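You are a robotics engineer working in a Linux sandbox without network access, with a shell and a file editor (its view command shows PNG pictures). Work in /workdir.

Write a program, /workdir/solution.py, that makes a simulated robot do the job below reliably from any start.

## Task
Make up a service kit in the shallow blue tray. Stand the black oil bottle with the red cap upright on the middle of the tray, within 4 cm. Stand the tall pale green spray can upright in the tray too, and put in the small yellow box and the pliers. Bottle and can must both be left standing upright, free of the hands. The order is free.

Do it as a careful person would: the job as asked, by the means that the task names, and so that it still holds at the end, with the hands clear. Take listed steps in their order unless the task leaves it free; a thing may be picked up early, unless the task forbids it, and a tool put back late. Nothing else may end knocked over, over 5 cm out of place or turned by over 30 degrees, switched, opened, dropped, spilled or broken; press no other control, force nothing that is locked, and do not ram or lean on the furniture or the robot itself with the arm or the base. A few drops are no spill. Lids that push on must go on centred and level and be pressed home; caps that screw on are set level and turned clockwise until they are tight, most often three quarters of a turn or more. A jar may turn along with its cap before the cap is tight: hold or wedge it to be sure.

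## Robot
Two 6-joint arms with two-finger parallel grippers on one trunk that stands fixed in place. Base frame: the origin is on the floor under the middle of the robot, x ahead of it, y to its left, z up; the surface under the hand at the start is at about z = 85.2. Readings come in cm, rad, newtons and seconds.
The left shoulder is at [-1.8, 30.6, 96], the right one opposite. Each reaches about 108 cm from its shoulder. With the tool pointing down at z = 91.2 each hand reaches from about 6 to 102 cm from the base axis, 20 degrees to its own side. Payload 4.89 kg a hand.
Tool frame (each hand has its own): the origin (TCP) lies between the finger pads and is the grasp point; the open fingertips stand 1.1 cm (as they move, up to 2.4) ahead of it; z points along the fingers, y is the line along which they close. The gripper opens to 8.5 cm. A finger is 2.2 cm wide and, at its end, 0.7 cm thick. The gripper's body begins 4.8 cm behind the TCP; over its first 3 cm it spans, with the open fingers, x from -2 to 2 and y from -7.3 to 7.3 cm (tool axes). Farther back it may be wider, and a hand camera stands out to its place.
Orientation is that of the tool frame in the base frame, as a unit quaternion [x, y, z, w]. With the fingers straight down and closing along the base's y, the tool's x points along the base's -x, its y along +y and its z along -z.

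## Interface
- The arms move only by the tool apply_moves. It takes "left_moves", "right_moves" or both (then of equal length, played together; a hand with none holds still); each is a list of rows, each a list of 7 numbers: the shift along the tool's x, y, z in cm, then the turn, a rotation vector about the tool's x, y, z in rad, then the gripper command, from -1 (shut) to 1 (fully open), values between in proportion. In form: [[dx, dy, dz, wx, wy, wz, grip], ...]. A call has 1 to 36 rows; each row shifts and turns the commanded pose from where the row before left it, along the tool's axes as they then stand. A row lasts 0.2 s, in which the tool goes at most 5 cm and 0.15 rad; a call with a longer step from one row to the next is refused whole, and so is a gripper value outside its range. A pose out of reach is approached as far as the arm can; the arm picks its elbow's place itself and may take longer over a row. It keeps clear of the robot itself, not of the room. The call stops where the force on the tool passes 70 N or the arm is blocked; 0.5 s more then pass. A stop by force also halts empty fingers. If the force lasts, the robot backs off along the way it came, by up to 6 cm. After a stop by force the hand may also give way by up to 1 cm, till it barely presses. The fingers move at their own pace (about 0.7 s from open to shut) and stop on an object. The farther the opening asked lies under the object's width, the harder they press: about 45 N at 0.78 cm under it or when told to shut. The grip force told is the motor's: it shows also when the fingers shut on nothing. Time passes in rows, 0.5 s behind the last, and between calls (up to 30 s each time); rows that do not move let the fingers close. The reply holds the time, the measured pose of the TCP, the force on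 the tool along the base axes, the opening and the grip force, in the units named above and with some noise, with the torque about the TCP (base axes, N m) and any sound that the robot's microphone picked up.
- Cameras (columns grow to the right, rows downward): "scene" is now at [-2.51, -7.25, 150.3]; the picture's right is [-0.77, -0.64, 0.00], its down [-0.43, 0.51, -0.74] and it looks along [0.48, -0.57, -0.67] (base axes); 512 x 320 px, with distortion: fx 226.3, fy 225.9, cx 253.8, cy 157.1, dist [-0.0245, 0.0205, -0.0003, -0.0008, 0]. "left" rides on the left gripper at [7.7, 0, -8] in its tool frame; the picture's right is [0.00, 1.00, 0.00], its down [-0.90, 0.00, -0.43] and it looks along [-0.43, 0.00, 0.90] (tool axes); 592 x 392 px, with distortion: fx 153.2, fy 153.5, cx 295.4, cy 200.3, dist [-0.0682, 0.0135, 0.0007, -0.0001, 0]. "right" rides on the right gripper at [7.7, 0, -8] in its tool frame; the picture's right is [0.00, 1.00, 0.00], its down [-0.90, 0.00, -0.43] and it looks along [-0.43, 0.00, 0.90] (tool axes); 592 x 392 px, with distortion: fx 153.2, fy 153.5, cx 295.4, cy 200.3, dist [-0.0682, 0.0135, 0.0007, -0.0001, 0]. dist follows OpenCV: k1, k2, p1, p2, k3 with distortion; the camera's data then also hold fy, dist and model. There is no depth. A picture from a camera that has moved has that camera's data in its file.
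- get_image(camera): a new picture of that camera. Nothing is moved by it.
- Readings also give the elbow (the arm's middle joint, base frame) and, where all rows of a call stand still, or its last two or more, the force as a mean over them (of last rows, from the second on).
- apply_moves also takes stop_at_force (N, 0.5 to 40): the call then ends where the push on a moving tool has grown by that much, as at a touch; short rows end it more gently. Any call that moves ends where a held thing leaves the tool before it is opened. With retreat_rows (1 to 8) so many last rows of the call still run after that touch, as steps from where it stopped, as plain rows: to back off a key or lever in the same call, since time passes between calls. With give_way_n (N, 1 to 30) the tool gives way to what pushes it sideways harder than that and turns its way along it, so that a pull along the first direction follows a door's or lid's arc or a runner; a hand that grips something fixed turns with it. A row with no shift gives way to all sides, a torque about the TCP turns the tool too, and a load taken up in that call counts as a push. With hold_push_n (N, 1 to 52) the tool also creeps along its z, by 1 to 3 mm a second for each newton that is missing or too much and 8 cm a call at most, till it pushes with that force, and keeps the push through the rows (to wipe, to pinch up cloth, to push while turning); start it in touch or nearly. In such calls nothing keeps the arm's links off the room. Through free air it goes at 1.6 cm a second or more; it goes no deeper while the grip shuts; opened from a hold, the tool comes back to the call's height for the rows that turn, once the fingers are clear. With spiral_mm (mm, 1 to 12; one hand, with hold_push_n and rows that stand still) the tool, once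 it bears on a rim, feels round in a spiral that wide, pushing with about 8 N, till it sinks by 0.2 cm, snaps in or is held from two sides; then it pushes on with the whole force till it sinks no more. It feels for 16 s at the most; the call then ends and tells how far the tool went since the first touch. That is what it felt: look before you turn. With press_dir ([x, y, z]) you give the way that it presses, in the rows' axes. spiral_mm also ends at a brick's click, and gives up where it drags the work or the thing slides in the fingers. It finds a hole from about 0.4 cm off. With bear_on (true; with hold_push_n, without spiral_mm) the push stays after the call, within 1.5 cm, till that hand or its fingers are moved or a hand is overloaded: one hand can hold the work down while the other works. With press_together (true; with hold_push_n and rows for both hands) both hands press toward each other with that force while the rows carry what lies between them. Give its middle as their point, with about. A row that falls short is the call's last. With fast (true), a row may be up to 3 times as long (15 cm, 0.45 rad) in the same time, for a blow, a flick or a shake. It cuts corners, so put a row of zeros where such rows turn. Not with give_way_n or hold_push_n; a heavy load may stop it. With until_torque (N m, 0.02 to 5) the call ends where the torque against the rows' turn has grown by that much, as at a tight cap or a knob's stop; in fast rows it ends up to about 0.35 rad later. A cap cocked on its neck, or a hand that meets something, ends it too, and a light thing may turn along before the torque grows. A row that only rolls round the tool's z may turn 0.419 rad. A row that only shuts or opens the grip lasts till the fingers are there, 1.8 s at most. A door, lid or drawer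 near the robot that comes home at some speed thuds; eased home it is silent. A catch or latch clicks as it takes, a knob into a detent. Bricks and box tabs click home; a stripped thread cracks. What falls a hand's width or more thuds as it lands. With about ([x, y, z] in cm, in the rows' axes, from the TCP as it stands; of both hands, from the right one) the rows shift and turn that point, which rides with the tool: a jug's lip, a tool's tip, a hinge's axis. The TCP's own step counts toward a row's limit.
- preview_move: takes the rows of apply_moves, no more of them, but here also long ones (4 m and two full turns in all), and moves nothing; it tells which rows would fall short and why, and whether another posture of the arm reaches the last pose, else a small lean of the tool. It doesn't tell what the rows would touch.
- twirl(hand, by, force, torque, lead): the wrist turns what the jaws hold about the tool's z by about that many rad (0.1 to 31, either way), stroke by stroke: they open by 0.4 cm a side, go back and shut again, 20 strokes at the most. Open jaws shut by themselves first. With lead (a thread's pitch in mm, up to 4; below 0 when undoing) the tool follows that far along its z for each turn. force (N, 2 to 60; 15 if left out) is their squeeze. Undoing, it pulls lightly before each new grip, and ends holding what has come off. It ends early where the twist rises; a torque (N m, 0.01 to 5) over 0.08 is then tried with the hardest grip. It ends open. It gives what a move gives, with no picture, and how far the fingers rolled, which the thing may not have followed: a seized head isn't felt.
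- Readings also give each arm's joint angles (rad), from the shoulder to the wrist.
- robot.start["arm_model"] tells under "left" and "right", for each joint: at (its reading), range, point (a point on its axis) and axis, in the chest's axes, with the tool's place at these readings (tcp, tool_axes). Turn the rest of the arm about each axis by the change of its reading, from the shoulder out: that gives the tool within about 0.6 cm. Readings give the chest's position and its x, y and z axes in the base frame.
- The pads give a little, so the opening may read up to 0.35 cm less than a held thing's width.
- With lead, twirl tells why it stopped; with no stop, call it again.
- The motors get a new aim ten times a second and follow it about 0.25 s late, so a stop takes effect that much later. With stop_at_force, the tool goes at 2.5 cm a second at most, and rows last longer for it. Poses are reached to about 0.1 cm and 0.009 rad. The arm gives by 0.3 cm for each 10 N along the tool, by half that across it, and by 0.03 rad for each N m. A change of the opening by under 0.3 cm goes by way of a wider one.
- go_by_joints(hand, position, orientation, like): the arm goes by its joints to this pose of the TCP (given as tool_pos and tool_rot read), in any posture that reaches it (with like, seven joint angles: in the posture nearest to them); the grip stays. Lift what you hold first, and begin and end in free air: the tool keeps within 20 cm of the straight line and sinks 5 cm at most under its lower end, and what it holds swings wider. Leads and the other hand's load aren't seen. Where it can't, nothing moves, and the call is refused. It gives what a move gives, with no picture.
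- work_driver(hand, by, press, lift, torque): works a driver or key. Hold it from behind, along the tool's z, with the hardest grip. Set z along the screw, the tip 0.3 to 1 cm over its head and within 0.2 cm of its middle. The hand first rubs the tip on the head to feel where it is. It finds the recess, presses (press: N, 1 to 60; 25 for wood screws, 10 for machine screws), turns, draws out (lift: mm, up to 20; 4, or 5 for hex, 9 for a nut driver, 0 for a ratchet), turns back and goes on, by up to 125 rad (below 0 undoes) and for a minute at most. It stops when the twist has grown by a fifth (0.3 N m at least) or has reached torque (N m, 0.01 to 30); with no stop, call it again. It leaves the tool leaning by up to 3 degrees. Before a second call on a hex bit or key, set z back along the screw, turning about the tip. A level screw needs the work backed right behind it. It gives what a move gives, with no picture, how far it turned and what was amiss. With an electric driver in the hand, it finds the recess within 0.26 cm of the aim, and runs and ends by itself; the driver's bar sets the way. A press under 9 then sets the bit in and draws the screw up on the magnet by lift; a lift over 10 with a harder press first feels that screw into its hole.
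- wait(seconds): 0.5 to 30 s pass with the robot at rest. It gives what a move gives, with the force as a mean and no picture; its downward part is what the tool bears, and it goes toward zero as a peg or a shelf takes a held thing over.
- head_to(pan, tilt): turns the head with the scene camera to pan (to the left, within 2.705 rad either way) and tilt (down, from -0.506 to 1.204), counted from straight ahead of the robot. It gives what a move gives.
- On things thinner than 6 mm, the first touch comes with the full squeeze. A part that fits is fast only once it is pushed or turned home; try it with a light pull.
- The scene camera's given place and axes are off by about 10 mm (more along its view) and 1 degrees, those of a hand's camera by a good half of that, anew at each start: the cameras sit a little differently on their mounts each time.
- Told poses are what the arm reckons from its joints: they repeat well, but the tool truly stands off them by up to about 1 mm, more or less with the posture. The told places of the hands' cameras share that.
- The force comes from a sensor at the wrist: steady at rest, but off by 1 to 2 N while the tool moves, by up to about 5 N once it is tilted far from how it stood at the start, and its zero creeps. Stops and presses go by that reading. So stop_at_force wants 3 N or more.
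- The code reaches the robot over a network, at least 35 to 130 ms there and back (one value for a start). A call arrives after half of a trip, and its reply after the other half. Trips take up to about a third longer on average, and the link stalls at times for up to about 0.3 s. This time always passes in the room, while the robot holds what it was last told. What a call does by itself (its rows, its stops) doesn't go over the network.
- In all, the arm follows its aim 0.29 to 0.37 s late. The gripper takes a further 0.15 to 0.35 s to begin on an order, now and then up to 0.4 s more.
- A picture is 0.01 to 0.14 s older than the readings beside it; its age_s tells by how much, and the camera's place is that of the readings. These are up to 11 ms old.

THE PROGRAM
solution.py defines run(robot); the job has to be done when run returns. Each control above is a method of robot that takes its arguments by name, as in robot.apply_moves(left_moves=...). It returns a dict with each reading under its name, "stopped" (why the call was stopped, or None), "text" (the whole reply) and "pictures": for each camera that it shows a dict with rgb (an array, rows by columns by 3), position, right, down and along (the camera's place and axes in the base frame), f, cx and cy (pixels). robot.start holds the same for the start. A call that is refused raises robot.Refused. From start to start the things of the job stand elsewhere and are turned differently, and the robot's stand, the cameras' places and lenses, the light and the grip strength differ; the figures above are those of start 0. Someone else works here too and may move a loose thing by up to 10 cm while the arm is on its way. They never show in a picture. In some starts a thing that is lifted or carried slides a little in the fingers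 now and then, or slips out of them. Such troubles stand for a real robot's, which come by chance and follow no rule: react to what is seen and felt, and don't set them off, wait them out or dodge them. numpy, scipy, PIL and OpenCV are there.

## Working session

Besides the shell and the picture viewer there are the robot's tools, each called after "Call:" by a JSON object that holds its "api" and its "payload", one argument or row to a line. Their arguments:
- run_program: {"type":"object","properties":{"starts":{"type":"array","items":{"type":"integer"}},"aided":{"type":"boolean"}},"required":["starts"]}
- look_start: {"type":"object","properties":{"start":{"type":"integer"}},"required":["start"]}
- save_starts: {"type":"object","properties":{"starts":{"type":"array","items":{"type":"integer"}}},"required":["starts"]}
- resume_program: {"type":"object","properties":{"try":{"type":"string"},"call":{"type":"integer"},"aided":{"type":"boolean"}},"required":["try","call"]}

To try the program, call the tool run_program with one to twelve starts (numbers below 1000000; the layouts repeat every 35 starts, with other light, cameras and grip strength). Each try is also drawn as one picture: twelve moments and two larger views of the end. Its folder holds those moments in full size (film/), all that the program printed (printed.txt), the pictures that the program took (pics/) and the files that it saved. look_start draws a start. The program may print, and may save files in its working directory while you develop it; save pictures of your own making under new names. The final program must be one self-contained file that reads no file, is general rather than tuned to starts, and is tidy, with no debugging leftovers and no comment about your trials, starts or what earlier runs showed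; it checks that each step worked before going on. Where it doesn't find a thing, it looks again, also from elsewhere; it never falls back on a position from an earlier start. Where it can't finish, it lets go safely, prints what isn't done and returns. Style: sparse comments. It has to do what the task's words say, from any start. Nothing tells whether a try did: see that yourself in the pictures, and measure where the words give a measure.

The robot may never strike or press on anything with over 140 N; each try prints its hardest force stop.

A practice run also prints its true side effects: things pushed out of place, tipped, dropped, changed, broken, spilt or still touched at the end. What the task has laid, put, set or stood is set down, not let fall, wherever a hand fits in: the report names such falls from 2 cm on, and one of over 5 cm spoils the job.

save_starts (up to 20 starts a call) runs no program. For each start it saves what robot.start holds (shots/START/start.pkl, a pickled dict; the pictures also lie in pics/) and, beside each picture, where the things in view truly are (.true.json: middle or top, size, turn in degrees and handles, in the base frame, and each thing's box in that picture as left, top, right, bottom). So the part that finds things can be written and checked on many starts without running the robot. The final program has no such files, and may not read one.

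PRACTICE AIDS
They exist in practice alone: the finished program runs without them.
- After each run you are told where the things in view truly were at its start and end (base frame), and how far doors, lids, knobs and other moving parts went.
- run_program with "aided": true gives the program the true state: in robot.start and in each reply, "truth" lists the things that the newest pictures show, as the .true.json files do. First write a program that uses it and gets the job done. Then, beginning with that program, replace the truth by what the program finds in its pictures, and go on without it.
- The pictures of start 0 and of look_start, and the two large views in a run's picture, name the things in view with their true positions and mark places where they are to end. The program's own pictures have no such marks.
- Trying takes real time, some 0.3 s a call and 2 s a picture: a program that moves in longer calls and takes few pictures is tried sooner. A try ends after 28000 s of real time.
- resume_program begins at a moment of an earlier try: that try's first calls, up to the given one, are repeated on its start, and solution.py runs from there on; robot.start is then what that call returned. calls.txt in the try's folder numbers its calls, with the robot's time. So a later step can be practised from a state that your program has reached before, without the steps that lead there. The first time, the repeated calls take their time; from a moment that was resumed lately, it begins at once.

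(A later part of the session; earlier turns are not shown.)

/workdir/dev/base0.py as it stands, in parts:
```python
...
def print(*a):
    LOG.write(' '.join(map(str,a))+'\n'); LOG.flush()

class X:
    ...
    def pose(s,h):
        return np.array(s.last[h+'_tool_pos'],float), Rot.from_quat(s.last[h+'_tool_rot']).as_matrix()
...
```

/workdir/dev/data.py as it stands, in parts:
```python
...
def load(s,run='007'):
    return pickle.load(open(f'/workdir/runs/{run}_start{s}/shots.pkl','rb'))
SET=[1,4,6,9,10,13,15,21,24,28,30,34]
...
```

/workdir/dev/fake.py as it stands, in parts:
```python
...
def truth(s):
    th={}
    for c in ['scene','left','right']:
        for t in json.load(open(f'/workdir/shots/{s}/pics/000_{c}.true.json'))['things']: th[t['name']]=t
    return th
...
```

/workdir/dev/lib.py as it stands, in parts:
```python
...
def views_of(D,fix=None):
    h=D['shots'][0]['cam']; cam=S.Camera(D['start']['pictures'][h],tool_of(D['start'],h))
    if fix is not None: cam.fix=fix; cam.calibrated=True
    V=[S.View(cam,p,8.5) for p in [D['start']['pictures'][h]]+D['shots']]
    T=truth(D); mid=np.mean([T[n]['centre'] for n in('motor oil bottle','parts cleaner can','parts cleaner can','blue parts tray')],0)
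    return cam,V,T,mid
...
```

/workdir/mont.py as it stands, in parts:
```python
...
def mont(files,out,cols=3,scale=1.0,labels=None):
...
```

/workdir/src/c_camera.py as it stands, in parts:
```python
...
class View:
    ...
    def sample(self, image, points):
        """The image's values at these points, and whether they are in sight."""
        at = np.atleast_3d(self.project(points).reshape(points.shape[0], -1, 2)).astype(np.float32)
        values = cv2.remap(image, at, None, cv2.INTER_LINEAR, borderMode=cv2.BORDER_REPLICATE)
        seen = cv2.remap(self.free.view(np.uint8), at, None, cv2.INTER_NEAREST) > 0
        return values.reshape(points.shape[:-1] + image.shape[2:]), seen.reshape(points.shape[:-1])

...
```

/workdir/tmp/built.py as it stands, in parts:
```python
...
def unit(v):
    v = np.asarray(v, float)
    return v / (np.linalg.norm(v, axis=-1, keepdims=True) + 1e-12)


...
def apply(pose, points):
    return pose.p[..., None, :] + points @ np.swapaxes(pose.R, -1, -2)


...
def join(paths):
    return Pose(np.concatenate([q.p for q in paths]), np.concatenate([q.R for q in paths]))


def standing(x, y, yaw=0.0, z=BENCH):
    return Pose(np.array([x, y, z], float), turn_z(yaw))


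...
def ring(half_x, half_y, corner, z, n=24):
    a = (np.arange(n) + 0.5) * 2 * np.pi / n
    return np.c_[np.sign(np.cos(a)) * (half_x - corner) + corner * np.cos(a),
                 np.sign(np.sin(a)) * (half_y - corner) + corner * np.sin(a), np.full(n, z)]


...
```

```bash
cd /workdir && cat dev/lib.py dev/data.py dev/e4.py dev/fake.py dev/camtools.py mont.py; python summ.py | head -60
```

```text
import sys,types,glob,os
sys.path[:0]=['/workdir','/workdir/dev']
def build(skip=()):
    return ''.join(open(f).read() for f in sorted(glob.glob('/workdir/src/[a-z]_*.py')) if os.path.basename(f)[0] not in skip)
open('/workdir/tmp/built.py','w').write(build())
sys.path.insert(0,'/workdir/tmp')
import built as S
from data import *
import numpy as np,cv2,time,pickle
from mont import mont
from scipy.spatial.transform import Rotation
def tool_of(d,h): return S.Pose(np.array(d[h+'_tool_pos'],float),Rotation.from_quat(d[h+'_tool_rot']).as_matrix())
def views_of(D,fix=None):
    h=D['shots'][0]['cam']; cam=S.Camera(D['start']['pictures'][h],tool_of(D['start'],h))
    if fix is not None: cam.fix=fix; cam.calibrated=True
    V=[S.View(cam,p,8.5) for p in [D['start']['pictures'][h]]+D['shots']]
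    T=truth(D); mid=np.mean([T[n]['centre'] for n in('motor oil bottle','parts cleaner can','parts cleaner can','blue parts tray')],0)
    return cam,V,T,mid
def dots(view,box,s,pts,gam=.7):
    x0,y0,x1,y1=box
    im=cv2.resize(np.ascontiguousarray(view.rgb[y0:y1,x0:x1,::-1]),None,fx=s,fy=s,interpolation=cv2.INTER_CUBIC)
    im=(255*(im/255.)**gam).astype(np.uint8)
    for P,c in pts:
        for u in view.project(np.array(P,float)):
            cv2.circle(im,(int((u[0]-x0+.5)*s),int((u[1]-y0+.5)*s)),1,c,-1)
    return im
import pickle,glob,numpy as np
def load(s,run='007'):
    return pickle.load(open(f'/workdir/runs/{run}_start{s}/shots.pkl','rb'))
SET=[1,4,6,9,10,13,15,21,24,28,30,34]
def truth(D):
    T={t['name']:t for t in D['start']['truth']}
    for s in D['shots']:
        for t in s['truth'] or []: T[t['name']]=t
    return T
import pickle, time
LOG=open('log.txt','w')
def log(*a):
    LOG.write(' '.join(map(str,a))+'\n'); LOG.flush()
class Drv:
    def __init__(s,robot):
        s.robot=robot; s.state=dict(robot.start); s.shots=[]
    def tool(s,h): return Pose(np.array(s.state[h+'_tool_pos'],float),Rotation.from_quat(s.state[h+'_tool_rot']).as_matrix())
    def follow(s,h,path):
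        T=timed(path,4.2,0.13); cur=s.tool(h); rows=[]
        for p,R in zip(*T):
            rows.append([*map(float,cur.R.T@(p-cur.p)),*map(float,Rotation.from_matrix(cur.R.T@R).as_rotvec()),1.0]); cur=Pose(p,R)
        for i in range(0,len(rows),36):
            r=s.robot.apply_moves(**{h+'_moves':rows[i:i+36]}); s.state.update(r)
            if r['stopped']: break
        log('go',h,np.round(path.p[-1],1),np.round(s.tool(h).p-path.p[-1],2),r['stopped'],r[h+'_joint angles'],r['time_s'])
    def shot(s,c):
        r=s.robot.get_image(camera=c); d=dict(r['pictures'][c]); d['cam']=c; d['truth']=r.get('truth'); d['tool']=tuple(s.tool(c)); d['opening']=s.state[c+'_opening']; s.shots.append(d)
NAMES={'motor oil bottle':'bottle','parts cleaner can':'can','yellow spark plug box':'box','blue parts tray':'tray'}
def run(robot):
    d=Drv(robot)
    arms={h:Arm(h,robot.start) for h in HANDS}
    cams={h:d.tool(h).R.T@(robot.start['pictures'][h]['position']-d.tool(h).p) for h in HANDS}
    room=Room(arms,cams)
    for t in robot.start['truth']:
        if t['name'] in NAMES: room.things[NAMES[t['name']]]=standing(*t['centre'][:2],np.radians(t['yaw']))
    C=np.mean([room.things[n].p for n in room.things if n!='box']+[room.things['can'].p],0)
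    h=min(HANDS,key=lambda k:np.linalg.norm(arms[k].base-C)); o='left' if h=='right' else 'right'
    for k in HANDS:
        t=d.tool(k)
        d.follow(k,line(t,shifted(t,UP*max(124-t.p[2],.1))))
    t=d.tool(o); d.follow(o,line(t,Pose(arms[o].base+[36,-12*np.sign(arms[o].base[1]),28],t.R)))
    b=room.body(Grip(o,8.5),d.tool(o)); room.resting={o:(b[2],b[3])}
    g=Grip(h,8.5)
    out=unit((C-arms[h].base)*[1,1,0]); side=np.cross(UP,out)*arms[h].mirror[1]
    for (a,b,yaw,hz) in [(-12,8,0,48),(0,18,-1.4,46),(15,20,-1.4,44),(20,5,0,44),(16,-10,1.4,44),(0,-12,1.4,46),(3,3,0,46)]:
        off=a*out+b*side
        for n,v in enumerate(viewpoints(room,g,d.tool(h),C+0.45*off,0.55*off,BENCH+hz,yaw)):
            legs,gap=room.route(g,d.tool(h),v,lowest=BENCH+34,enough=1.0)
            if gap>0.3 or n>10: break
        log('view',n,gap)
        if gap>0.3: d.follow(h,join(legs)); d.shot(h)
    pickle.dump(dict(shots=d.shots,start={k:v for k,v in robot.start.items()}),open('shots.pkl','wb'))
import pickle,json,numpy as np
from scipy.spatial.transform import Rotation
def truth(s):
    th={}
    for c in ['scene','left','right']:
        for t in json.load(open(f'/workdir/shots/{s}/pics/000_{c}.true.json'))['things']: th[t['name']]=t
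    return th
class Fake:
    def __init__(s,n):
        s.start=pickle.load(open(f'/workdir/shots/{n}/start.pkl','rb')); s.start['truth']=list(truth(n).values()); s.st=dict(s.start)
    def apply_moves(s,**k):
        for h in('left','right'):
            for r in k.get(h+'_moves',[]):
                assert np.linalg.norm(r[:3])<=5 and np.linalg.norm(r[3:6])<=.15,r
                R=Rotation.from_quat(s.st[h+'_tool_rot']); s.st[h+'_tool_pos']=list(s.st[h+'_tool_pos']+R.apply(r[:3])); s.st[h+'_tool_rot']=list((R*Rotation.from_rotvec(r[3:6])).as_quat()); s.st['time_s']+=.2
        return dict(s.st)
    def get_image(s,camera): return s.start
import numpy as np, cv2
def axes(p): return np.array([p['right'],p['down'],p['along']],float).T
def proj(p,P):
    X=(np.asarray(P,float)-p['position'])@axes(p)
    x,y=X[...,0]/X[...,2],X[...,1]/X[...,2]
    k1,k2,p1,p2,k3=p['dist']; r2=x*x+y*y; k=1+k1*r2+k2*r2**2+k3*r2**3
    return np.stack([p['f']*(x*k+2*p1*x*y+p2*(r2+2*x*x))+p['cx'],p['fy']*(y*k+p1*(r2+2*y*y)+2*p2*x*y)+p['cy']],-1)
def ray(p,uv):
    K=np.array([[p['f'],0,p['cx']],[0,p['fy'],p['cy']],[0,0,1]])
    n=cv2.undistortPointsIter(np.array(uv,float).reshape(-1,1,2),K,np.array(p['dist'],float),None,None,(3,50,1e-9)).reshape(-1,2)
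    return np.c_[n,np.ones(len(n))]@axes(p).T
def onplane(p,uv,z):
    d=ray(p,uv); return p['position']+d*((z-p['position'][2])/d[:,2])[:,None]
def tri(obs):
    A=np.zeros((3,3));b=np.zeros(3)
    for p,uv in obs:
        d=ray(p,uv)[0]; d/=np.linalg.norm(d); M=np.eye(3)-np.outer(d,d); A+=M;b+=M@p['position']
    return np.linalg.solve(A,b)
def crop(p,box,s,pts=()):
    x0,y0,x1,y1=box
    im=cv2.resize(np.ascontiguousarray(p['rgb'][y0:y1,x0:x1,::-1]),None,fx=s,fy=s,interpolation=cv2.INTER_CUBIC)
    im=(255*(im/255.)**0.7).astype(np.uint8)
    for P,c in pts:
        for u in proj(p,P):
            if np.all(np.abs(u)<2000): cv2.circle(im,(int((u[0]-x0+.5)*s),int((u[1]-y0+.5)*s)),1,c,-1)
    return im
def rect(p,o,u,v,ur,vr,ppc=30,grid=2,gam=.6):
    us=np.arange(ur[0],ur[1],1/ppc);vs=np.arange(vr[1],vr[0],-1/ppc)
    P=np.array(o,float)+us[None,:,None]*np.array(u,float)+vs[:,None,None]*np.array(v,float)
    m=proj(p,P).astype(np.float32)
    im=cv2.remap(np.ascontiguousarray(p['rgb'][...,::-1]),m[...,0],m[...,1],cv2.INTER_CUBIC)
    im=(255*(im/255.)**gam).astype(np.uint8); ov=im.copy()
    for a in range(int(np.ceil(ur[0]/grid))*grid,int(ur[1])+1,grid):
        x=int((a-ur[0])*ppc);cv2.line(ov,(x,0),(x,im.shape[0]),(0,255,0),1);cv2.putText(im,str(a),(x+2,12),0,.4,(0,0,255));cv2.putText(ov,str(a),(x+2,12),0,.4,(0,0,255))
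    for a in range(int(np.ceil(vr[0]/grid))*grid,int(vr[1])+1,grid):
        y=int((vr[1]-a)*ppc);cv2.line(ov,(0,y),(im.shape[1],y),(0,255,0),1);cv2.putText(im,str(a),(2,y-2),0,.4,(0,0,255));cv2.putText(ov,str(a),(2,y-2),0,.4,(0,0,255))
    return cv2.addWeighted(im,.7,ov,.3,0)
import cv2,numpy as np,sys
def mont(files,out,cols=3,scale=1.0,labels=None):
    ims=[cv2.imread(f) if isinstance(f,str) else f for f in files]
    h=max(i.shape[0] for i in ims);w=max(i.shape[1] for i in ims)
    rows=(len(ims)+cols-1)//cols
    M=np.zeros((rows*h,cols*w,3),np.uint8)
    for k,i in enumerate(ims):
        i=i.copy()
        if labels: cv2.putText(i,str(labels[k]),(4,16),0,0.5,(0,255,0),1)
        M[k//cols*h:k//cols*h+i.shape[0],k%cols*w:k%cols*w+i.shape[1]]=i
    if scale!=1: M=cv2.resize(M,None,fx=scale,fy=scale,interpolation=cv2.INTER_CUBIC if scale>1 else cv2.INTER_AREA)
    cv2.imwrite(out,M)
if __name__=='__main__':
    mont(sys.argv[4:],sys.argv[1],int(sys.argv[2]),float(sys.argv[3]),[f[-28:] for f in sys.argv[4:]])
== 0 L [47.3, -2.79, 117.69] R [51.47, -54.56, 116.2] [-0.873, 0.737]
    motor oil bottle [50.0, -31.0, 96.3] [11.7, 5.8, 22.3] 90.0 0 [85.2, 107.5]
    parts cleaner can [58.5, -68.5, 95.7] [6.5, 6.5, 21.0] -33.0 0 [85.2, 106.1]
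    yellow spark plug box [38.2, -25.9, 89.4] [2.6, 3.0, 8.5] -43.0 0 [85.2, 93.7]
    blue parts tray [34.0, -53.3, 87.1] [40.0, 25.0, 3.8] 92.0 0 [85.2, 89.0]
    blue pliers [73.0, -55.0, 85.7] [6.5, 13.9, 1.1] -180.0 0 [85.2, 86.3]
    oily rag [59.1, -51.2, 89.5] [11.3, 10.6, 8.6] 130.0 0 [85.2, 93.8]
    sliding vice jaw [63.0, -24.3, 96.0] [0.0, 1.0, 0.0]
== 1 L [47.44, -1.85, 111.68] R [49.56, -52.77, 119.74] [-0.883, 0.674]
    motor oil bottle [50.0, -31.0, 96.3] [11.7, 5.8, 22.3] 90.0 0 [85.2, 107.5]
    parts cleaner can [66.4, -81.1, 95.7] [6.5, 6.5, 21.0] -129.0 0 [85.2, 106.1]
    yellow spark plug box [33.0, -24.3, 89.4] [2.6, 3.0, 8.5] -87.0 0 [85.2, 93.7]
    blue parts tray [34.0, -53.3, 87.1] [40.0, 25.0, 3.8] 92.0 0 [85.2, 89.0]
    blue pliers [73.0, -55.0, 85.7] [6.5, 13.9, 1.1] -180.0 0 [85.2, 86.3]
    sliding vice jaw [63.0, -24.3, 96.0] [0.0, 1.0, 0.0]
    oily rag [59.1, -51.2, 89.5] [11.3, 10.6, 8.6] 130.0 0 [85.2, 93.8]
== 2 L [47.44, -0.4, 117.14] R [47.78, -50.17, 115.91] [-0.78, 0.852]
    motor oil bottle [50.0, -26.0, 96.3] [11.7, 5.8, 22.3] 90.0 0 [85.2, 107.5]
    parts cleaner can [69.9, -71.1, 95.7] [6.5, 6.5, 21.0] -165.0 0 [85.2, 106.1]
    yellow spark plug box [40.8, -24.9, 89.4] [2.6, 3.0, 8.5] 72.0 0 [85.2, 93.7]
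    blue parts tray [31.0, -56.5, 87.1] [40.0, 25.0, 3.8] 90.0 0 [85.2, 89.0]
    blue pliers [73.3, -57.2, 85.7] [6.5, 13.9, 1.1] 0.0 0 [85.2, 86.3]
    oily rag [59.1, -46.2, 89.5] [11.3, 10.6, 8.6] 130.0 0 [85.2, 93.8]
    sliding vice jaw [63.0, -19.3, 96.0] [0.0, 1.0, 0.0]
== 3 L [38.29, -6.35, 112.5] R [41.85, -46.23, 117.51] [-0.946, 0.81]
    motor oil bottle [50.0, -31.0, 96.3] [11.7, 5.8, 22.3] 90.0 0 [85.2, 107.5]
    parts cleaner can [74.2, -76.0, 95.7] [6.5, 6.5, 21.0] 35.0 0 [85.2, 106.1]
    yellow spark plug box [34.2, -23.9, 89.4] [2.6, 3.0, 8.5] -124.0 0 [85.2, 93.7]
    blue parts tray [34.0, -53.3, 87.1] [40.0, 25.0, 3.8] 92.0 0 [85.2, 89.0]
    blue pliers [73.0, -55.0, 85.7] [6.5, 13.9, 1.1] -180.0 0 [85.2, 86.3]
    oily rag [59.1, -51.2, 89.5] [11.3, 10.6, 8.6] 130.0 0 [85.2, 93.8]
    sliding vice jaw [63.0, -24.3, 96.0] [0.0, 1.0, 0.0]
== 4 L [38.24, -6.76, 116.62] R [43.64, -45.72, 120.02] [-0.951, 0.752]
    motor oil bottle [50.0, -36.0, 96.3] [11.7, 5.8, 22.3] 90.0 0 [85.2, 107.5]
    parts cleaner can [57.7, -80.2, 95.7] [6.5, 6.5, 21.0] 98.0 0 [85.2, 106.1]
    yellow spark plug box [38.1, -30.4, 89.4] [2.6, 3.0, 8.5] -22.0 0 [85.2, 93.7]
    blue parts tray [34.0, -58.3, 87.1] [40.0, 25.0, 3.8] 92.0 0 [85.2, 89.0]
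    blue pliers [73.0, -60.0, 85.7] [6.5, 13.9, 1.1] -180.0 0 [85.2, 86.3]
    sliding vice jaw [63.0, -29.3, 96.0] [0.0, 1.0, 0.0]
    oily rag [59.1, -56.2, 89.5] [11.3, 10.6, 8.6] 130.0 0 [85.2, 93.8]
== 5 L [47.36, -2.4, 114.11] R [39.7, -52.19, 112.4] [-0.749, 0.696]
    motor oil bottle [40.9, -28.2, 96.3] [11.7, 5.8, 22.3] -76.0 0 [85.2, 107.5]
    parts cleaner can [62.0, -73.3, 95.7] [6.5, 6.5, 21.0] -138.0 0 [85.2, 106.1]
    yellow spark plug box [32.5, -36.7, 89.4] [2.6, 3.0, 8.5] 178.0 0 [85.2, 93.7]
    blue parts tray [34.9, -66.2, 87.1] [40.0, 25.0, 3.8] -89.0 0 [85.2, 89.0]
    blue pliers [73.0, -55.0, 85.7] [6.5, 13.9, 1.1] -180.0 0 [85.2, 86.3]
    oily rag [59.1, -51.2, 89.5] [11.3, 10.6, 8.6] 130.0 0 [85.2, 93.8]
    sliding vice jaw [63.0, -24.3, 96.0] [0.0, 1.0, 0.0]
== 6 L [38.32, -6.03, 118.51] R [51.29, -28.27, 106.84] [-0.733, 0.785]
    motor oil bottle [47.4, -29.3, 96.3] [11.7, 5.8, 22.3] -155.0 0 [85.2, 107.5]
    parts cleaner can [67.7, -74.3, 95.7] [6.5, 6.5, 21.0] 1.0 0 [85.2, 106.1]
    yellow spark plug box [41.5, -20.2, 89.4] [2.6, 3.0, 8.5] 128.0 0 [85.2, 93.7]
    blue parts tray [30.0, -57.3, 87.1] [40.0, 25.0, 3.8] 98.0 0 [85.2, 89.0]
    blue pliers [67.7, -62.8, 85.7] [6.5, 13.9, 1.1] -117.0 0 [85.2, 86.3]
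    sliding vice jaw [63.0, -19.3, 96.0] [0.0, 1.0, 0.0]
    oily rag [59.1, -46.2, 89.5] [11.3, 10.6, 8.6] 130.0 0 [85.2, 93.8]
    torn carton flap [89.7, -25.0, 90.9] [30.1, 41.5, 11.5] 90.0 0 [85.2, 96.7]
== 7 L [47.45, -0.59, 113.88] R [40.24, -47.76, 113.81] [-0.937, 0.782]
    motor oil bottle [50.0, -26.0, 96.3] [11.7, 5.8, 22.3] 90.0 0 [85.2, 107.5]
    parts cleaner can [69.0, -68.5, 95.7] [6.5, 6.5, 21.0] 77.0 0 [85.2, 106.1]Traceback (most recent call last):
  File "/workdir/summ.py", line 11, in <module>
    if 'size' in t and 'centre' in t and n!='lid': print('   ',n,t['centre'],t['size'],t['yaw'],t['tilt'],t['foot_top_z'])
                                                   ~~~~~^^^^^^^^^^^^^^^^^^^^^^^^^^^^^^^^^^^^^^^^^^^^^^^^^^^^^^^^^^^^^^^^^^
BrokenPipeError: [Errno 32] Broken pipe
```

```bash
cd /workdir && python - <<'E'
import sys; sys.path.insert(0,'dev')
from fake import truth
for s in range(35):
    T=truth(s)
    def f(n):
        t=T.get(n)
        return '   -' if t is None else '(%5.1f,%5.1f,%4d)'%(t['centre'][0],t['centre'][1],t['yaw'])
    print(s,'bot',f('motor oil bottle'),'can',f('parts cleaner can'),'box',f('yellow spark plug box'),'tray',f('blue parts tray'),'pl',f('blue pliers'),'rag',f('oily rag'))
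E
cat > tmp/m1.py <<'E'
import sys; sys.path.insert(0,'/workdir/dev')
from lib import *
for s in (1,15):
    D=load(s)
    ims=[np.ascontiguousarray(p['rgb'][...,::-1]) for p in [D['start']['pictures']['scene'],D['start']['pictures'][D['shots'][0]['cam']]]+D['shots']]
    mont(ims,f'/workdir/v/survey{s}.png',3,1.0,None)
E
python tmp/m1.py
```

```text
0 bot ( 50.0,-31.0,  90) can ( 58.5,-68.5, -33) box ( 38.2,-25.9, -43) tray ( 34.0,-53.3,  92) pl ( 73.0,-55.0,-180) rag ( 59.1,-51.2, 130)
1 bot ( 50.0,-31.0,  90) can ( 66.4,-81.1,-129) box ( 33.0,-24.3, -87) tray ( 34.0,-53.3,  92) pl ( 73.0,-55.0,-180) rag ( 59.1,-51.2, 130)
2 bot ( 50.0,-26.0,  90) can ( 69.9,-71.1,-165) box ( 40.8,-24.9,  72) tray ( 31.0,-56.5,  90) pl ( 73.3,-57.2,   0) rag ( 59.1,-46.2, 130)
3 bot ( 50.0,-31.0,  90) can ( 74.2,-76.0,  35) box ( 34.2,-23.9,-124) tray ( 34.0,-53.3,  92) pl ( 73.0,-55.0,-180) rag ( 59.1,-51.2, 130)
4 bot ( 50.0,-36.0,  90) can ( 57.7,-80.2,  98) box ( 38.1,-30.4, -22) tray ( 34.0,-58.3,  92) pl ( 73.0,-60.0,-180) rag ( 59.1,-56.2, 130)
5 bot ( 40.9,-28.2, -76) can ( 62.0,-73.3,-138) box ( 32.5,-36.7, 178) tray ( 34.9,-66.2, -89) pl ( 73.0,-55.0,-180) rag ( 59.1,-51.2, 130)
6 bot ( 47.4,-29.3,-155) can ( 67.7,-74.3,   1) box ( 41.5,-20.2, 128) tray ( 30.0,-57.3,  98) pl ( 67.7,-62.8,-117) rag ( 59.1,-46.2, 130)
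7 bot ( 50.0,-26.0,  90) can ( 69.0,-68.5,  77) box ( 29.6,-18.4, -70) tray ( 34.0,-48.3,  92) pl ( 71.8,-59.0, -86) rag ( 59.1,-46.2, 130)
8 bot ( 48.4,-28.1,-177) can ( 59.3,-68.6, 179) box ( 37.1,-26.6, -34) tray ( 34.0,-53.3,  92) pl ( 73.0,-55.0,-180) rag ( 59.1,-51.2, 130)
9 bot ( 34.4,-44.9, -72) can ( 55.1,-80.0, 148) box ( 32.0,-28.9, -65) tray ( 34.3,-74.7, -88) pl ( 73.0,-60.0,-180) rag ( 59.1,-56.2, 130)
10 bot ( 47.6,-29.9,  17) can ( 60.6,-70.9,-137) box ( 35.3,-30.6, -74) tray ( 34.0,-58.3,  92) pl ( 74.1,-79.0,  -5) rag ( 59.1,-56.2, 130)
11 bot ( 50.0,-26.0,  90) can ( 59.5,-76.7,  30) box ( 37.9,-21.1,-170) tray ( 34.0,-48.3,  92) pl ( 73.0,-50.0,-180) rag ( 59.1,-46.2, 130)
12 bot ( 50.0,-26.0,  90) can ( 54.4,-64.7, 118) box ( 39.7,-23.8, 103) tray ( 34.0,-48.3,  92) pl ( 73.8,-57.4,   5) rag ( 59.1,-46.2, 130)
13 bot ( 42.1,-26.7, 176) can ( 73.7,-67.3,-173) box ( 31.1,-29.5, 149) tray ( 34.0,-53.3,  92) pl ( 73.0,-55.0,-180) rag ( 59.1,-51.2, 130)
14 bot ( 50.0,-36.0,  90) can ( 60.3,-73.2, -69) box ( 25.3,-29.4,  41) tray ( 34.0,-58.3,  92) pl ( 74.4,-63.5,   5) rag    -
15 bot ( 61.4, 13.6, -80) can (107.9, 38.3, 116) box ( 65.6, -1.4, 105) tray ( 89.8, -2.5, 178) pl    - rag ( 86.2, 24.1,-140)
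16 bot ( 46.9,-27.3,  65) can ( 54.0,-66.6,  52) box ( 35.6,-32.0,  51) tray ( 31.2,-62.3, -98) pl ( 73.8,-65.9, 173) rag ( 59.1,-51.2, 130)
17 bot ( 50.2,-26.5, -54) can ( 61.4,-68.3, -48) box ( 36.9,-23.2,  -2) tray ( 31.4,-55.2, -90) pl ( 73.0,-55.0,-180) rag ( 59.1,-51.2, 130)
18 bot ( 42.6,-21.3, 177) can ( 53.6,-69.3,  -4) box ( 33.5,-18.7, -95) tray ( 34.0,-48.3,  92) pl ( 66.6,-63.0, 179) rag ( 59.1,-46.2, 130)
19 bot ( 48.6,-33.3,-145) can ( 66.6,-76.3,  18) box ( 31.0,-28.6, -94) tray ( 32.7,-62.6, -92) pl ( 73.0,-60.0,-180) rag ( 59.1,-56.2, 130)
20 bot ( 48.8,-26.7,-167) can ( 53.3,-66.9,  98) box ( 39.0,-23.2,-111) tray ( 34.0,-53.3,  92) pl ( 69.2,-64.2, -87) rag ( 59.1,-51.2, 130)
21 bot ( 47.7,-25.7,   6) can ( 74.4,-52.8,-151) box ( 22.2,-28.4, 162) tray ( 34.0,-53.3,  92) pl ( 70.7,-71.3, -25) rag ( 59.1,-51.2, 130)
22 bot ( 50.0,-31.0,  90) can ( 73.0,-69.0, -33) box ( 40.4,-26.3, 116) tray ( 34.0,-53.3,  92) pl ( 73.0,-55.0,-180) rag ( 59.1,-51.2, 130)
23 bot ( 50.0,-31.0,  90) can ( 63.4,-80.1, 158) box ( 39.5,-24.4, -37) tray ( 34.0,-53.3,  92) pl ( 73.0,-55.0,-180) rag ( 59.1,-51.2, 130)
24 bot ( 66.0, 25.0, 180) can (100.6, 36.9,-153) box ( 58.8,  4.0,-103) tray ( 84.6,  7.5,-178) pl ( 90.0, 48.0, -90) rag    -
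25 bot ( 49.4,-25.8,  -8) can ( 63.4,-67.9,-113) box ( 38.6,-26.7,-133) tray ( 34.0,-53.3,  92) pl ( 73.0,-55.0,-180) rag ( 59.1,-51.2, 130)
26 bot ( 49.0,-25.5,  21) can ( 53.3,-64.6, 106) box ( 37.3,-25.0,  15) tray ( 34.0,-53.3,  92) pl ( 73.0,-55.0,-180) rag ( 59.1,-51.2, 130)
27 bot ( 50.0,-31.0,  90) can ( 68.7,-73.9,-102) box ( 40.0,-27.8, -91) tray ( 34.0,-53.3,  92) pl ( 73.0,-55.0,-180) rag ( 59.1,-51.2, 130)
28 bot ( 44.7,-37.3,  53) can ( 69.6,-82.5,  26) box ( 22.0,-33.2,  54) tray ( 33.1,-70.3,  79) pl ( 74.0,-63.6,  -8) rag ( 59.1,-56.2, 130)
29 bot ( 50.0,-41.0,  90) can ( 70.9,-85.0,  85) box ( 31.9,-37.7,  -9) tray ( 34.0,-63.3,  92) pl ( 73.9,-71.7, 165) rag ( 59.1,-61.2, 130)
30 bot ( 50.0,-31.0,  90) can ( 57.7,-73.5,  21) box ( 24.0,-23.8,  -2) tray ( 31.5,-68.4, -83) pl ( 71.0,-69.7, 179) rag ( 59.1,-51.2, 130)
31 bot ( 51.8,-33.0, -91) can ( 60.0,-71.1, 138) box ( 30.9,-29.4,  33) tray ( 32.3,-71.6, 104) pl ( 73.2,-61.6,  14) rag ( 59.1,-56.2, 130)
32 bot ( 50.0,-26.0,  90) can ( 53.1,-68.2,  81) box ( 33.1,-18.0,-119) tray ( 34.0,-48.3,  92) pl ( 67.8,-71.0, -25) rag ( 59.1,-46.2, 130)
33 bot ( 50.0,-31.0,  90) can ( 70.3,-77.5,  46) box ( 22.8,-28.7, 145) tray ( 33.5,-68.0, -81) pl ( 73.0,-55.0,-180) rag ( 59.1,-51.2, 130)
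34 bot ( 44.1,-28.2, -53) can ( 57.4,-75.5, 158) box ( 34.3,-26.2, 112) tray ( 29.4,-58.1,  87) pl ( 70.4,-76.7, -46) rag ( 59.1,-51.2, 130)
```

View /workdir/v/survey1.png

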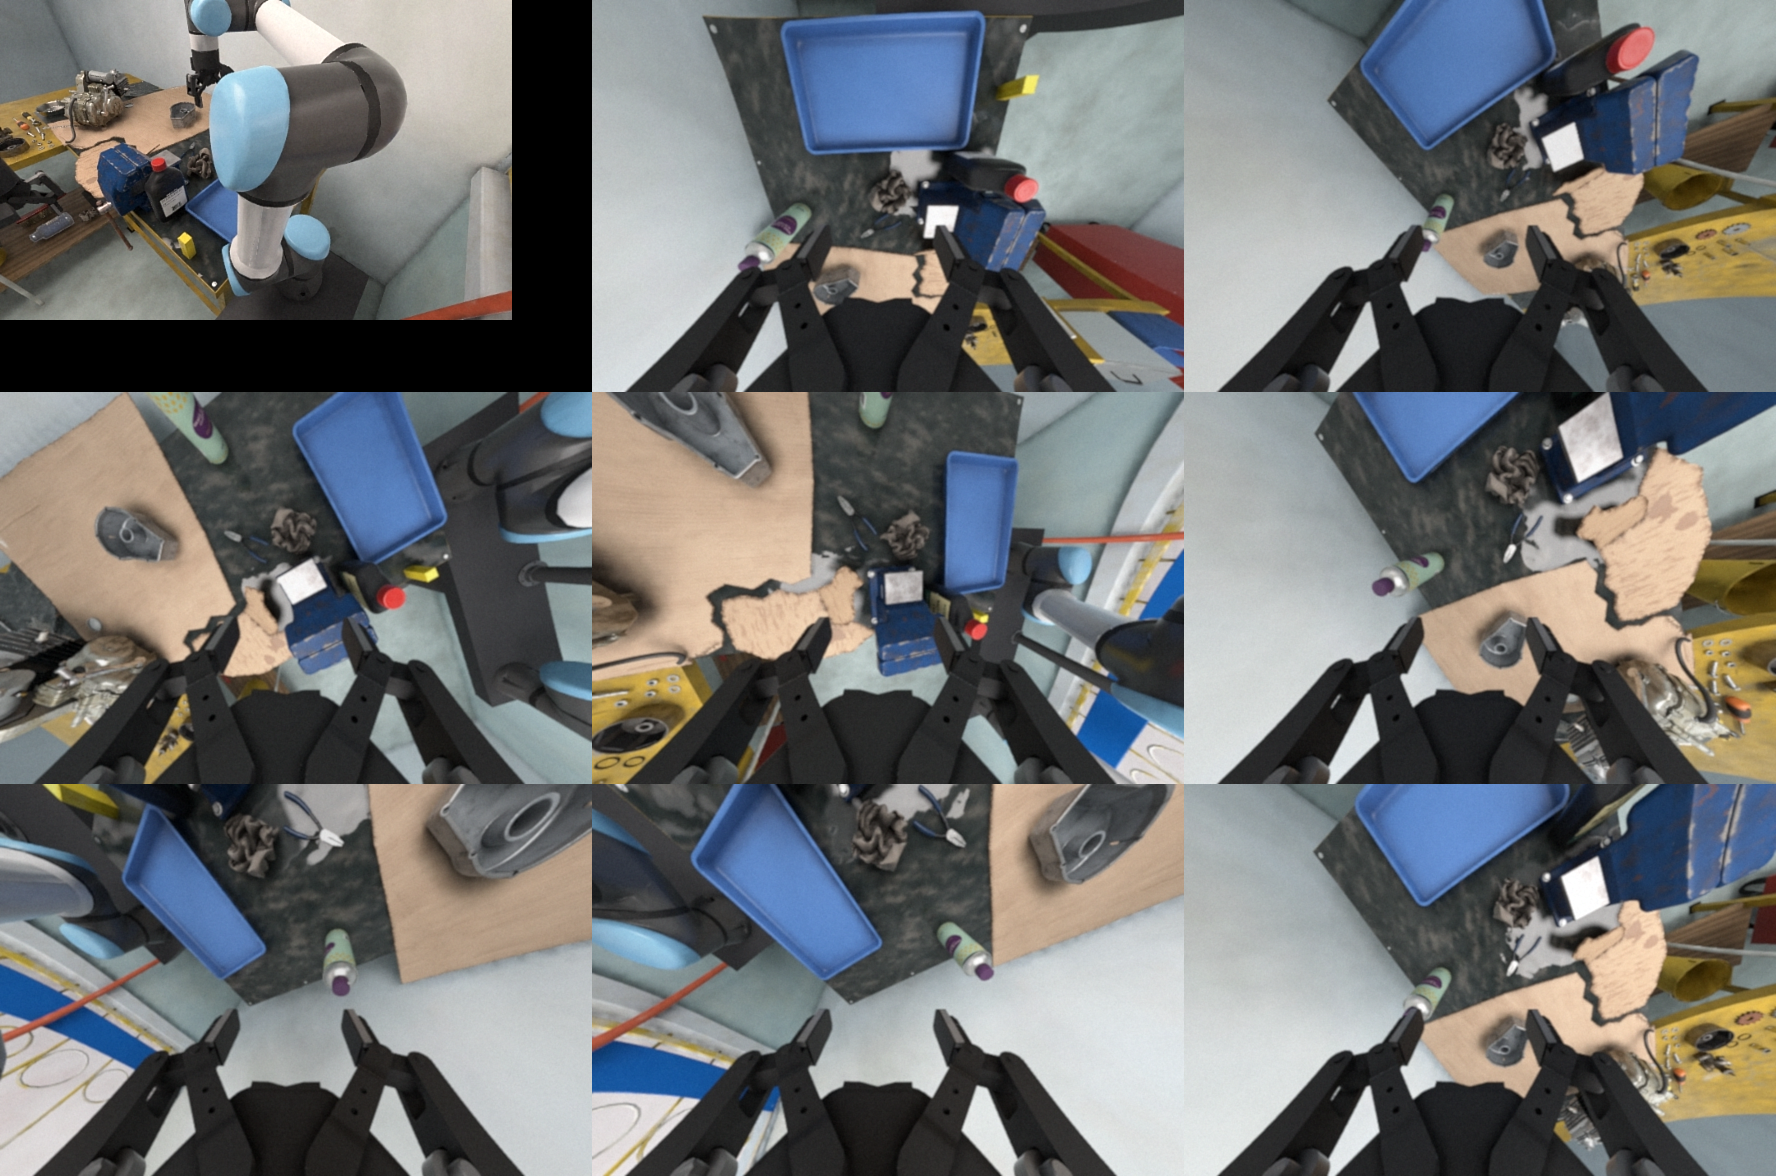

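View /workdir/v/survey15.png

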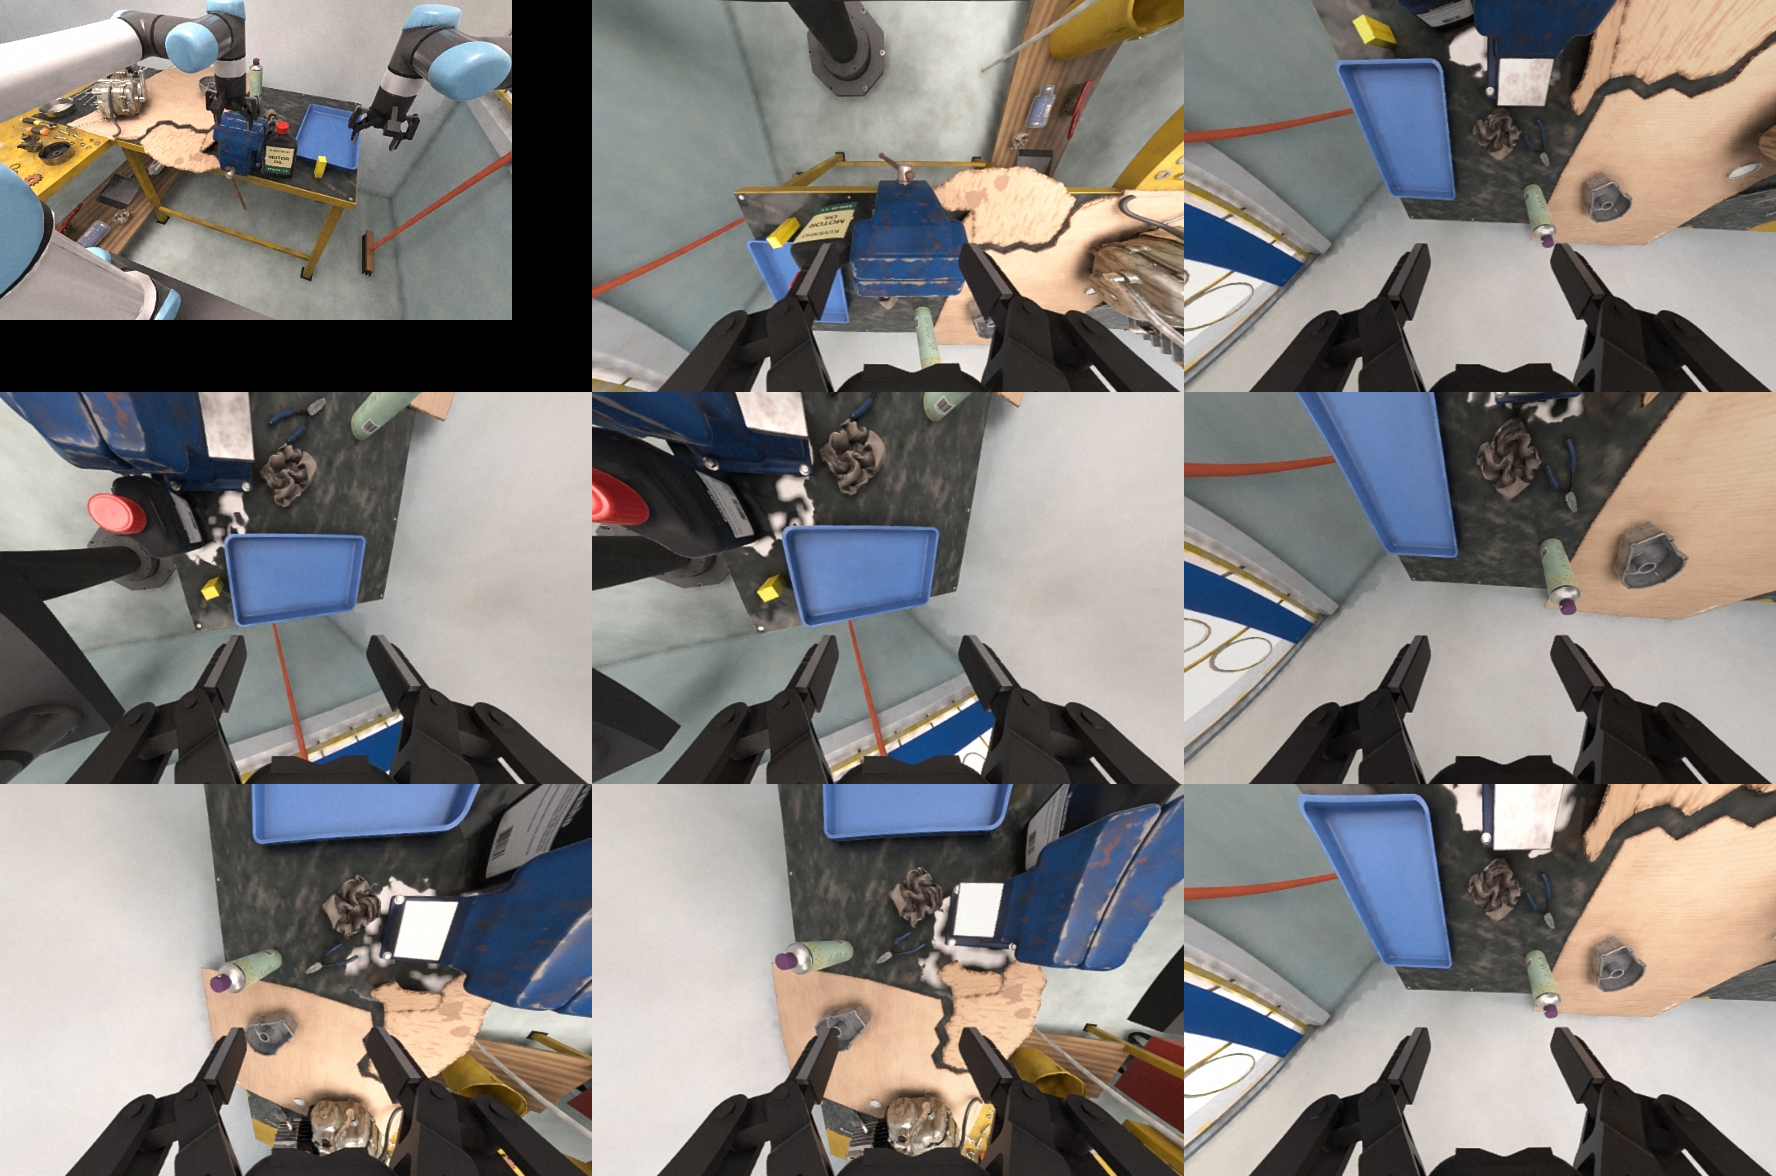

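```bash
cd /workdir && cat > dev/t_col.py <<'E'
from lib import *
from fake import truth as tr0
fix=pickle.load(open('/workdir/tmp/fix.pkl','rb'))
rows={}
def add(k,s,v,P):
    val,seen=v.sample(v.rgb.astype(np.float32),np.array(P,float))
    if seen.mean()>.9: rows.setdefault(k,[]).append((s,*np.median(val[seen],0)))
for s in SET:
    D=load(s); cam,V,T,mid=views_of(D,fix[s])
    for v in V:
        t=T['blue parts tray']; p=S.standing(*t['centre'][:2],np.radians(t['yaw']))
        add('tray',s,v,S.apply(p,S.ring(12,7,3,.4)))
        c=np.array(T['motor oil bottle']['centre'][:2]+[85.2]); add('cap',s,v,c+S.ring(1,1,1,22.2))
        c=np.array(T['yellow spark plug box']['centre'][:2]+[85.2]); add('box',s,v,c+np.c_[np.zeros((6,2)),np.linspace(2,7,6)])
        c=np.array(T['parts cleaner can']['centre'][:2]+[85.2]); d=S.unit((v.pose.p-c)*[1,1,0]); add('can',s,v,c+3.2*d+np.c_[np.zeros((8,2)),np.r_[1,2,3,4,5,6,13,14]])
        add('button',s,v,c+S.ring(.6,.6,.6,23))
        g=v.rgb[340:385,250:340].reshape(-1,3).mean(0); rows.setdefault('grip',[]).append((s,*g))
        px=v.rgb.reshape(-1,3).astype(float); m=(px.min(1)>100)&(px.max(1)<245)&(px.max(1)/px.min(1).clip(1)<1.25); rows.setdefault('grey',[]).append((s,*np.median(px[m],0)))
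for k,r in rows.items():
    r=np.array(r); print(k)
    print('  ',' | '.join('%d: %s'%(s,' '.join('%d'%x for x in np.median(r[r[:,0]==s,1:],0))) for s in SET if (r[:,0]==s).any()))
E
cd dev && python t_col.py
```

```text
tray
   1: 89 127 187 | 4: 94 130 188 | 6: 86 123 178 | 9: 92 125 182 | 10: 102 151 232 | 13: 101 133 194 | 15: 98 129 184 | 21: 111 154 222 | 24: 96 125 185 | 28: 70 102 156 | 30: 79 112 164 | 34: 109 146 206
cap
   1: 231 103 100 | 4: 235 92 86 | 6: 238 98 92 | 9: 248 90 84 | 10: 238 107 111 | 13: 238 81 78 | 15: 254 162 155 | 21: 242 108 103 | 24: 216 87 88 | 28: 221 79 77 | 30: 251 112 107 | 34: 253 104 97
box
   1: 132 117 33 | 4: 176 159 56 | 6: 179 166 68 | 9: 102 86 51 | 10: 150 152 69 | 13: 93 82 35 | 15: 194 162 35 | 21: 203 172 36 | 24: 147 131 36 | 28: 111 100 26 | 30: 213 195 47 | 34: 110 93 17
can
   1: 130 152 136 | 4: 134 155 135 | 6: 124 145 129 | 9: 117 130 110 | 10: 134 164 160 | 13: 125 138 127 | 15: 148 163 140 | 21: 123 136 124 | 24: 101 118 112 | 28: 109 132 120 | 30: 125 148 130 | 34: 147 165 141
grip
   1: 30 30 31 | 4: 40 40 39 | 6: 27 27 27 | 9: 30 28 28 | 10: 36 39 43 | 13: 25 25 25 | 15: 129 122 117 | 21: 33 33 33 | 24: 25 25 28 | 28: 22 22 23 | 30: 24 25 26 | 34: 70 67 63
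grey
   1: 171 179 178 | 4: 170 178 175 | 6: 159 164 163 | 9: 156 154 152 | 10: 186 198 197 | 13: 144 144 148 | 15: 194 189 183 | 21: 192 195 197 | 24: 153 160 169 | 28: 139 146 148 | 30: 148 160 158 | 34: 189 187 182
button
   1: 92 69 97 | 4: 105 75 107 | 6: 87 61 91 | 9: 107 75 104 | 10: 119 91 144 | 13: 99 67 104 | 15: 115 76 109 | 21: 144 94 144 | 24: 89 64 98 | 28: 79 57 87 | 30: 94 68 99 | 34: 115 77 111
```

```bash
cd /workdir && python - <<'E'
from mont import mont
mont([f'shots/{s}/pics/000_right.png' for s in range(35)],'v/all_right.png',6,0.55,list(range(35)))
E
```

```text
(no output)
```

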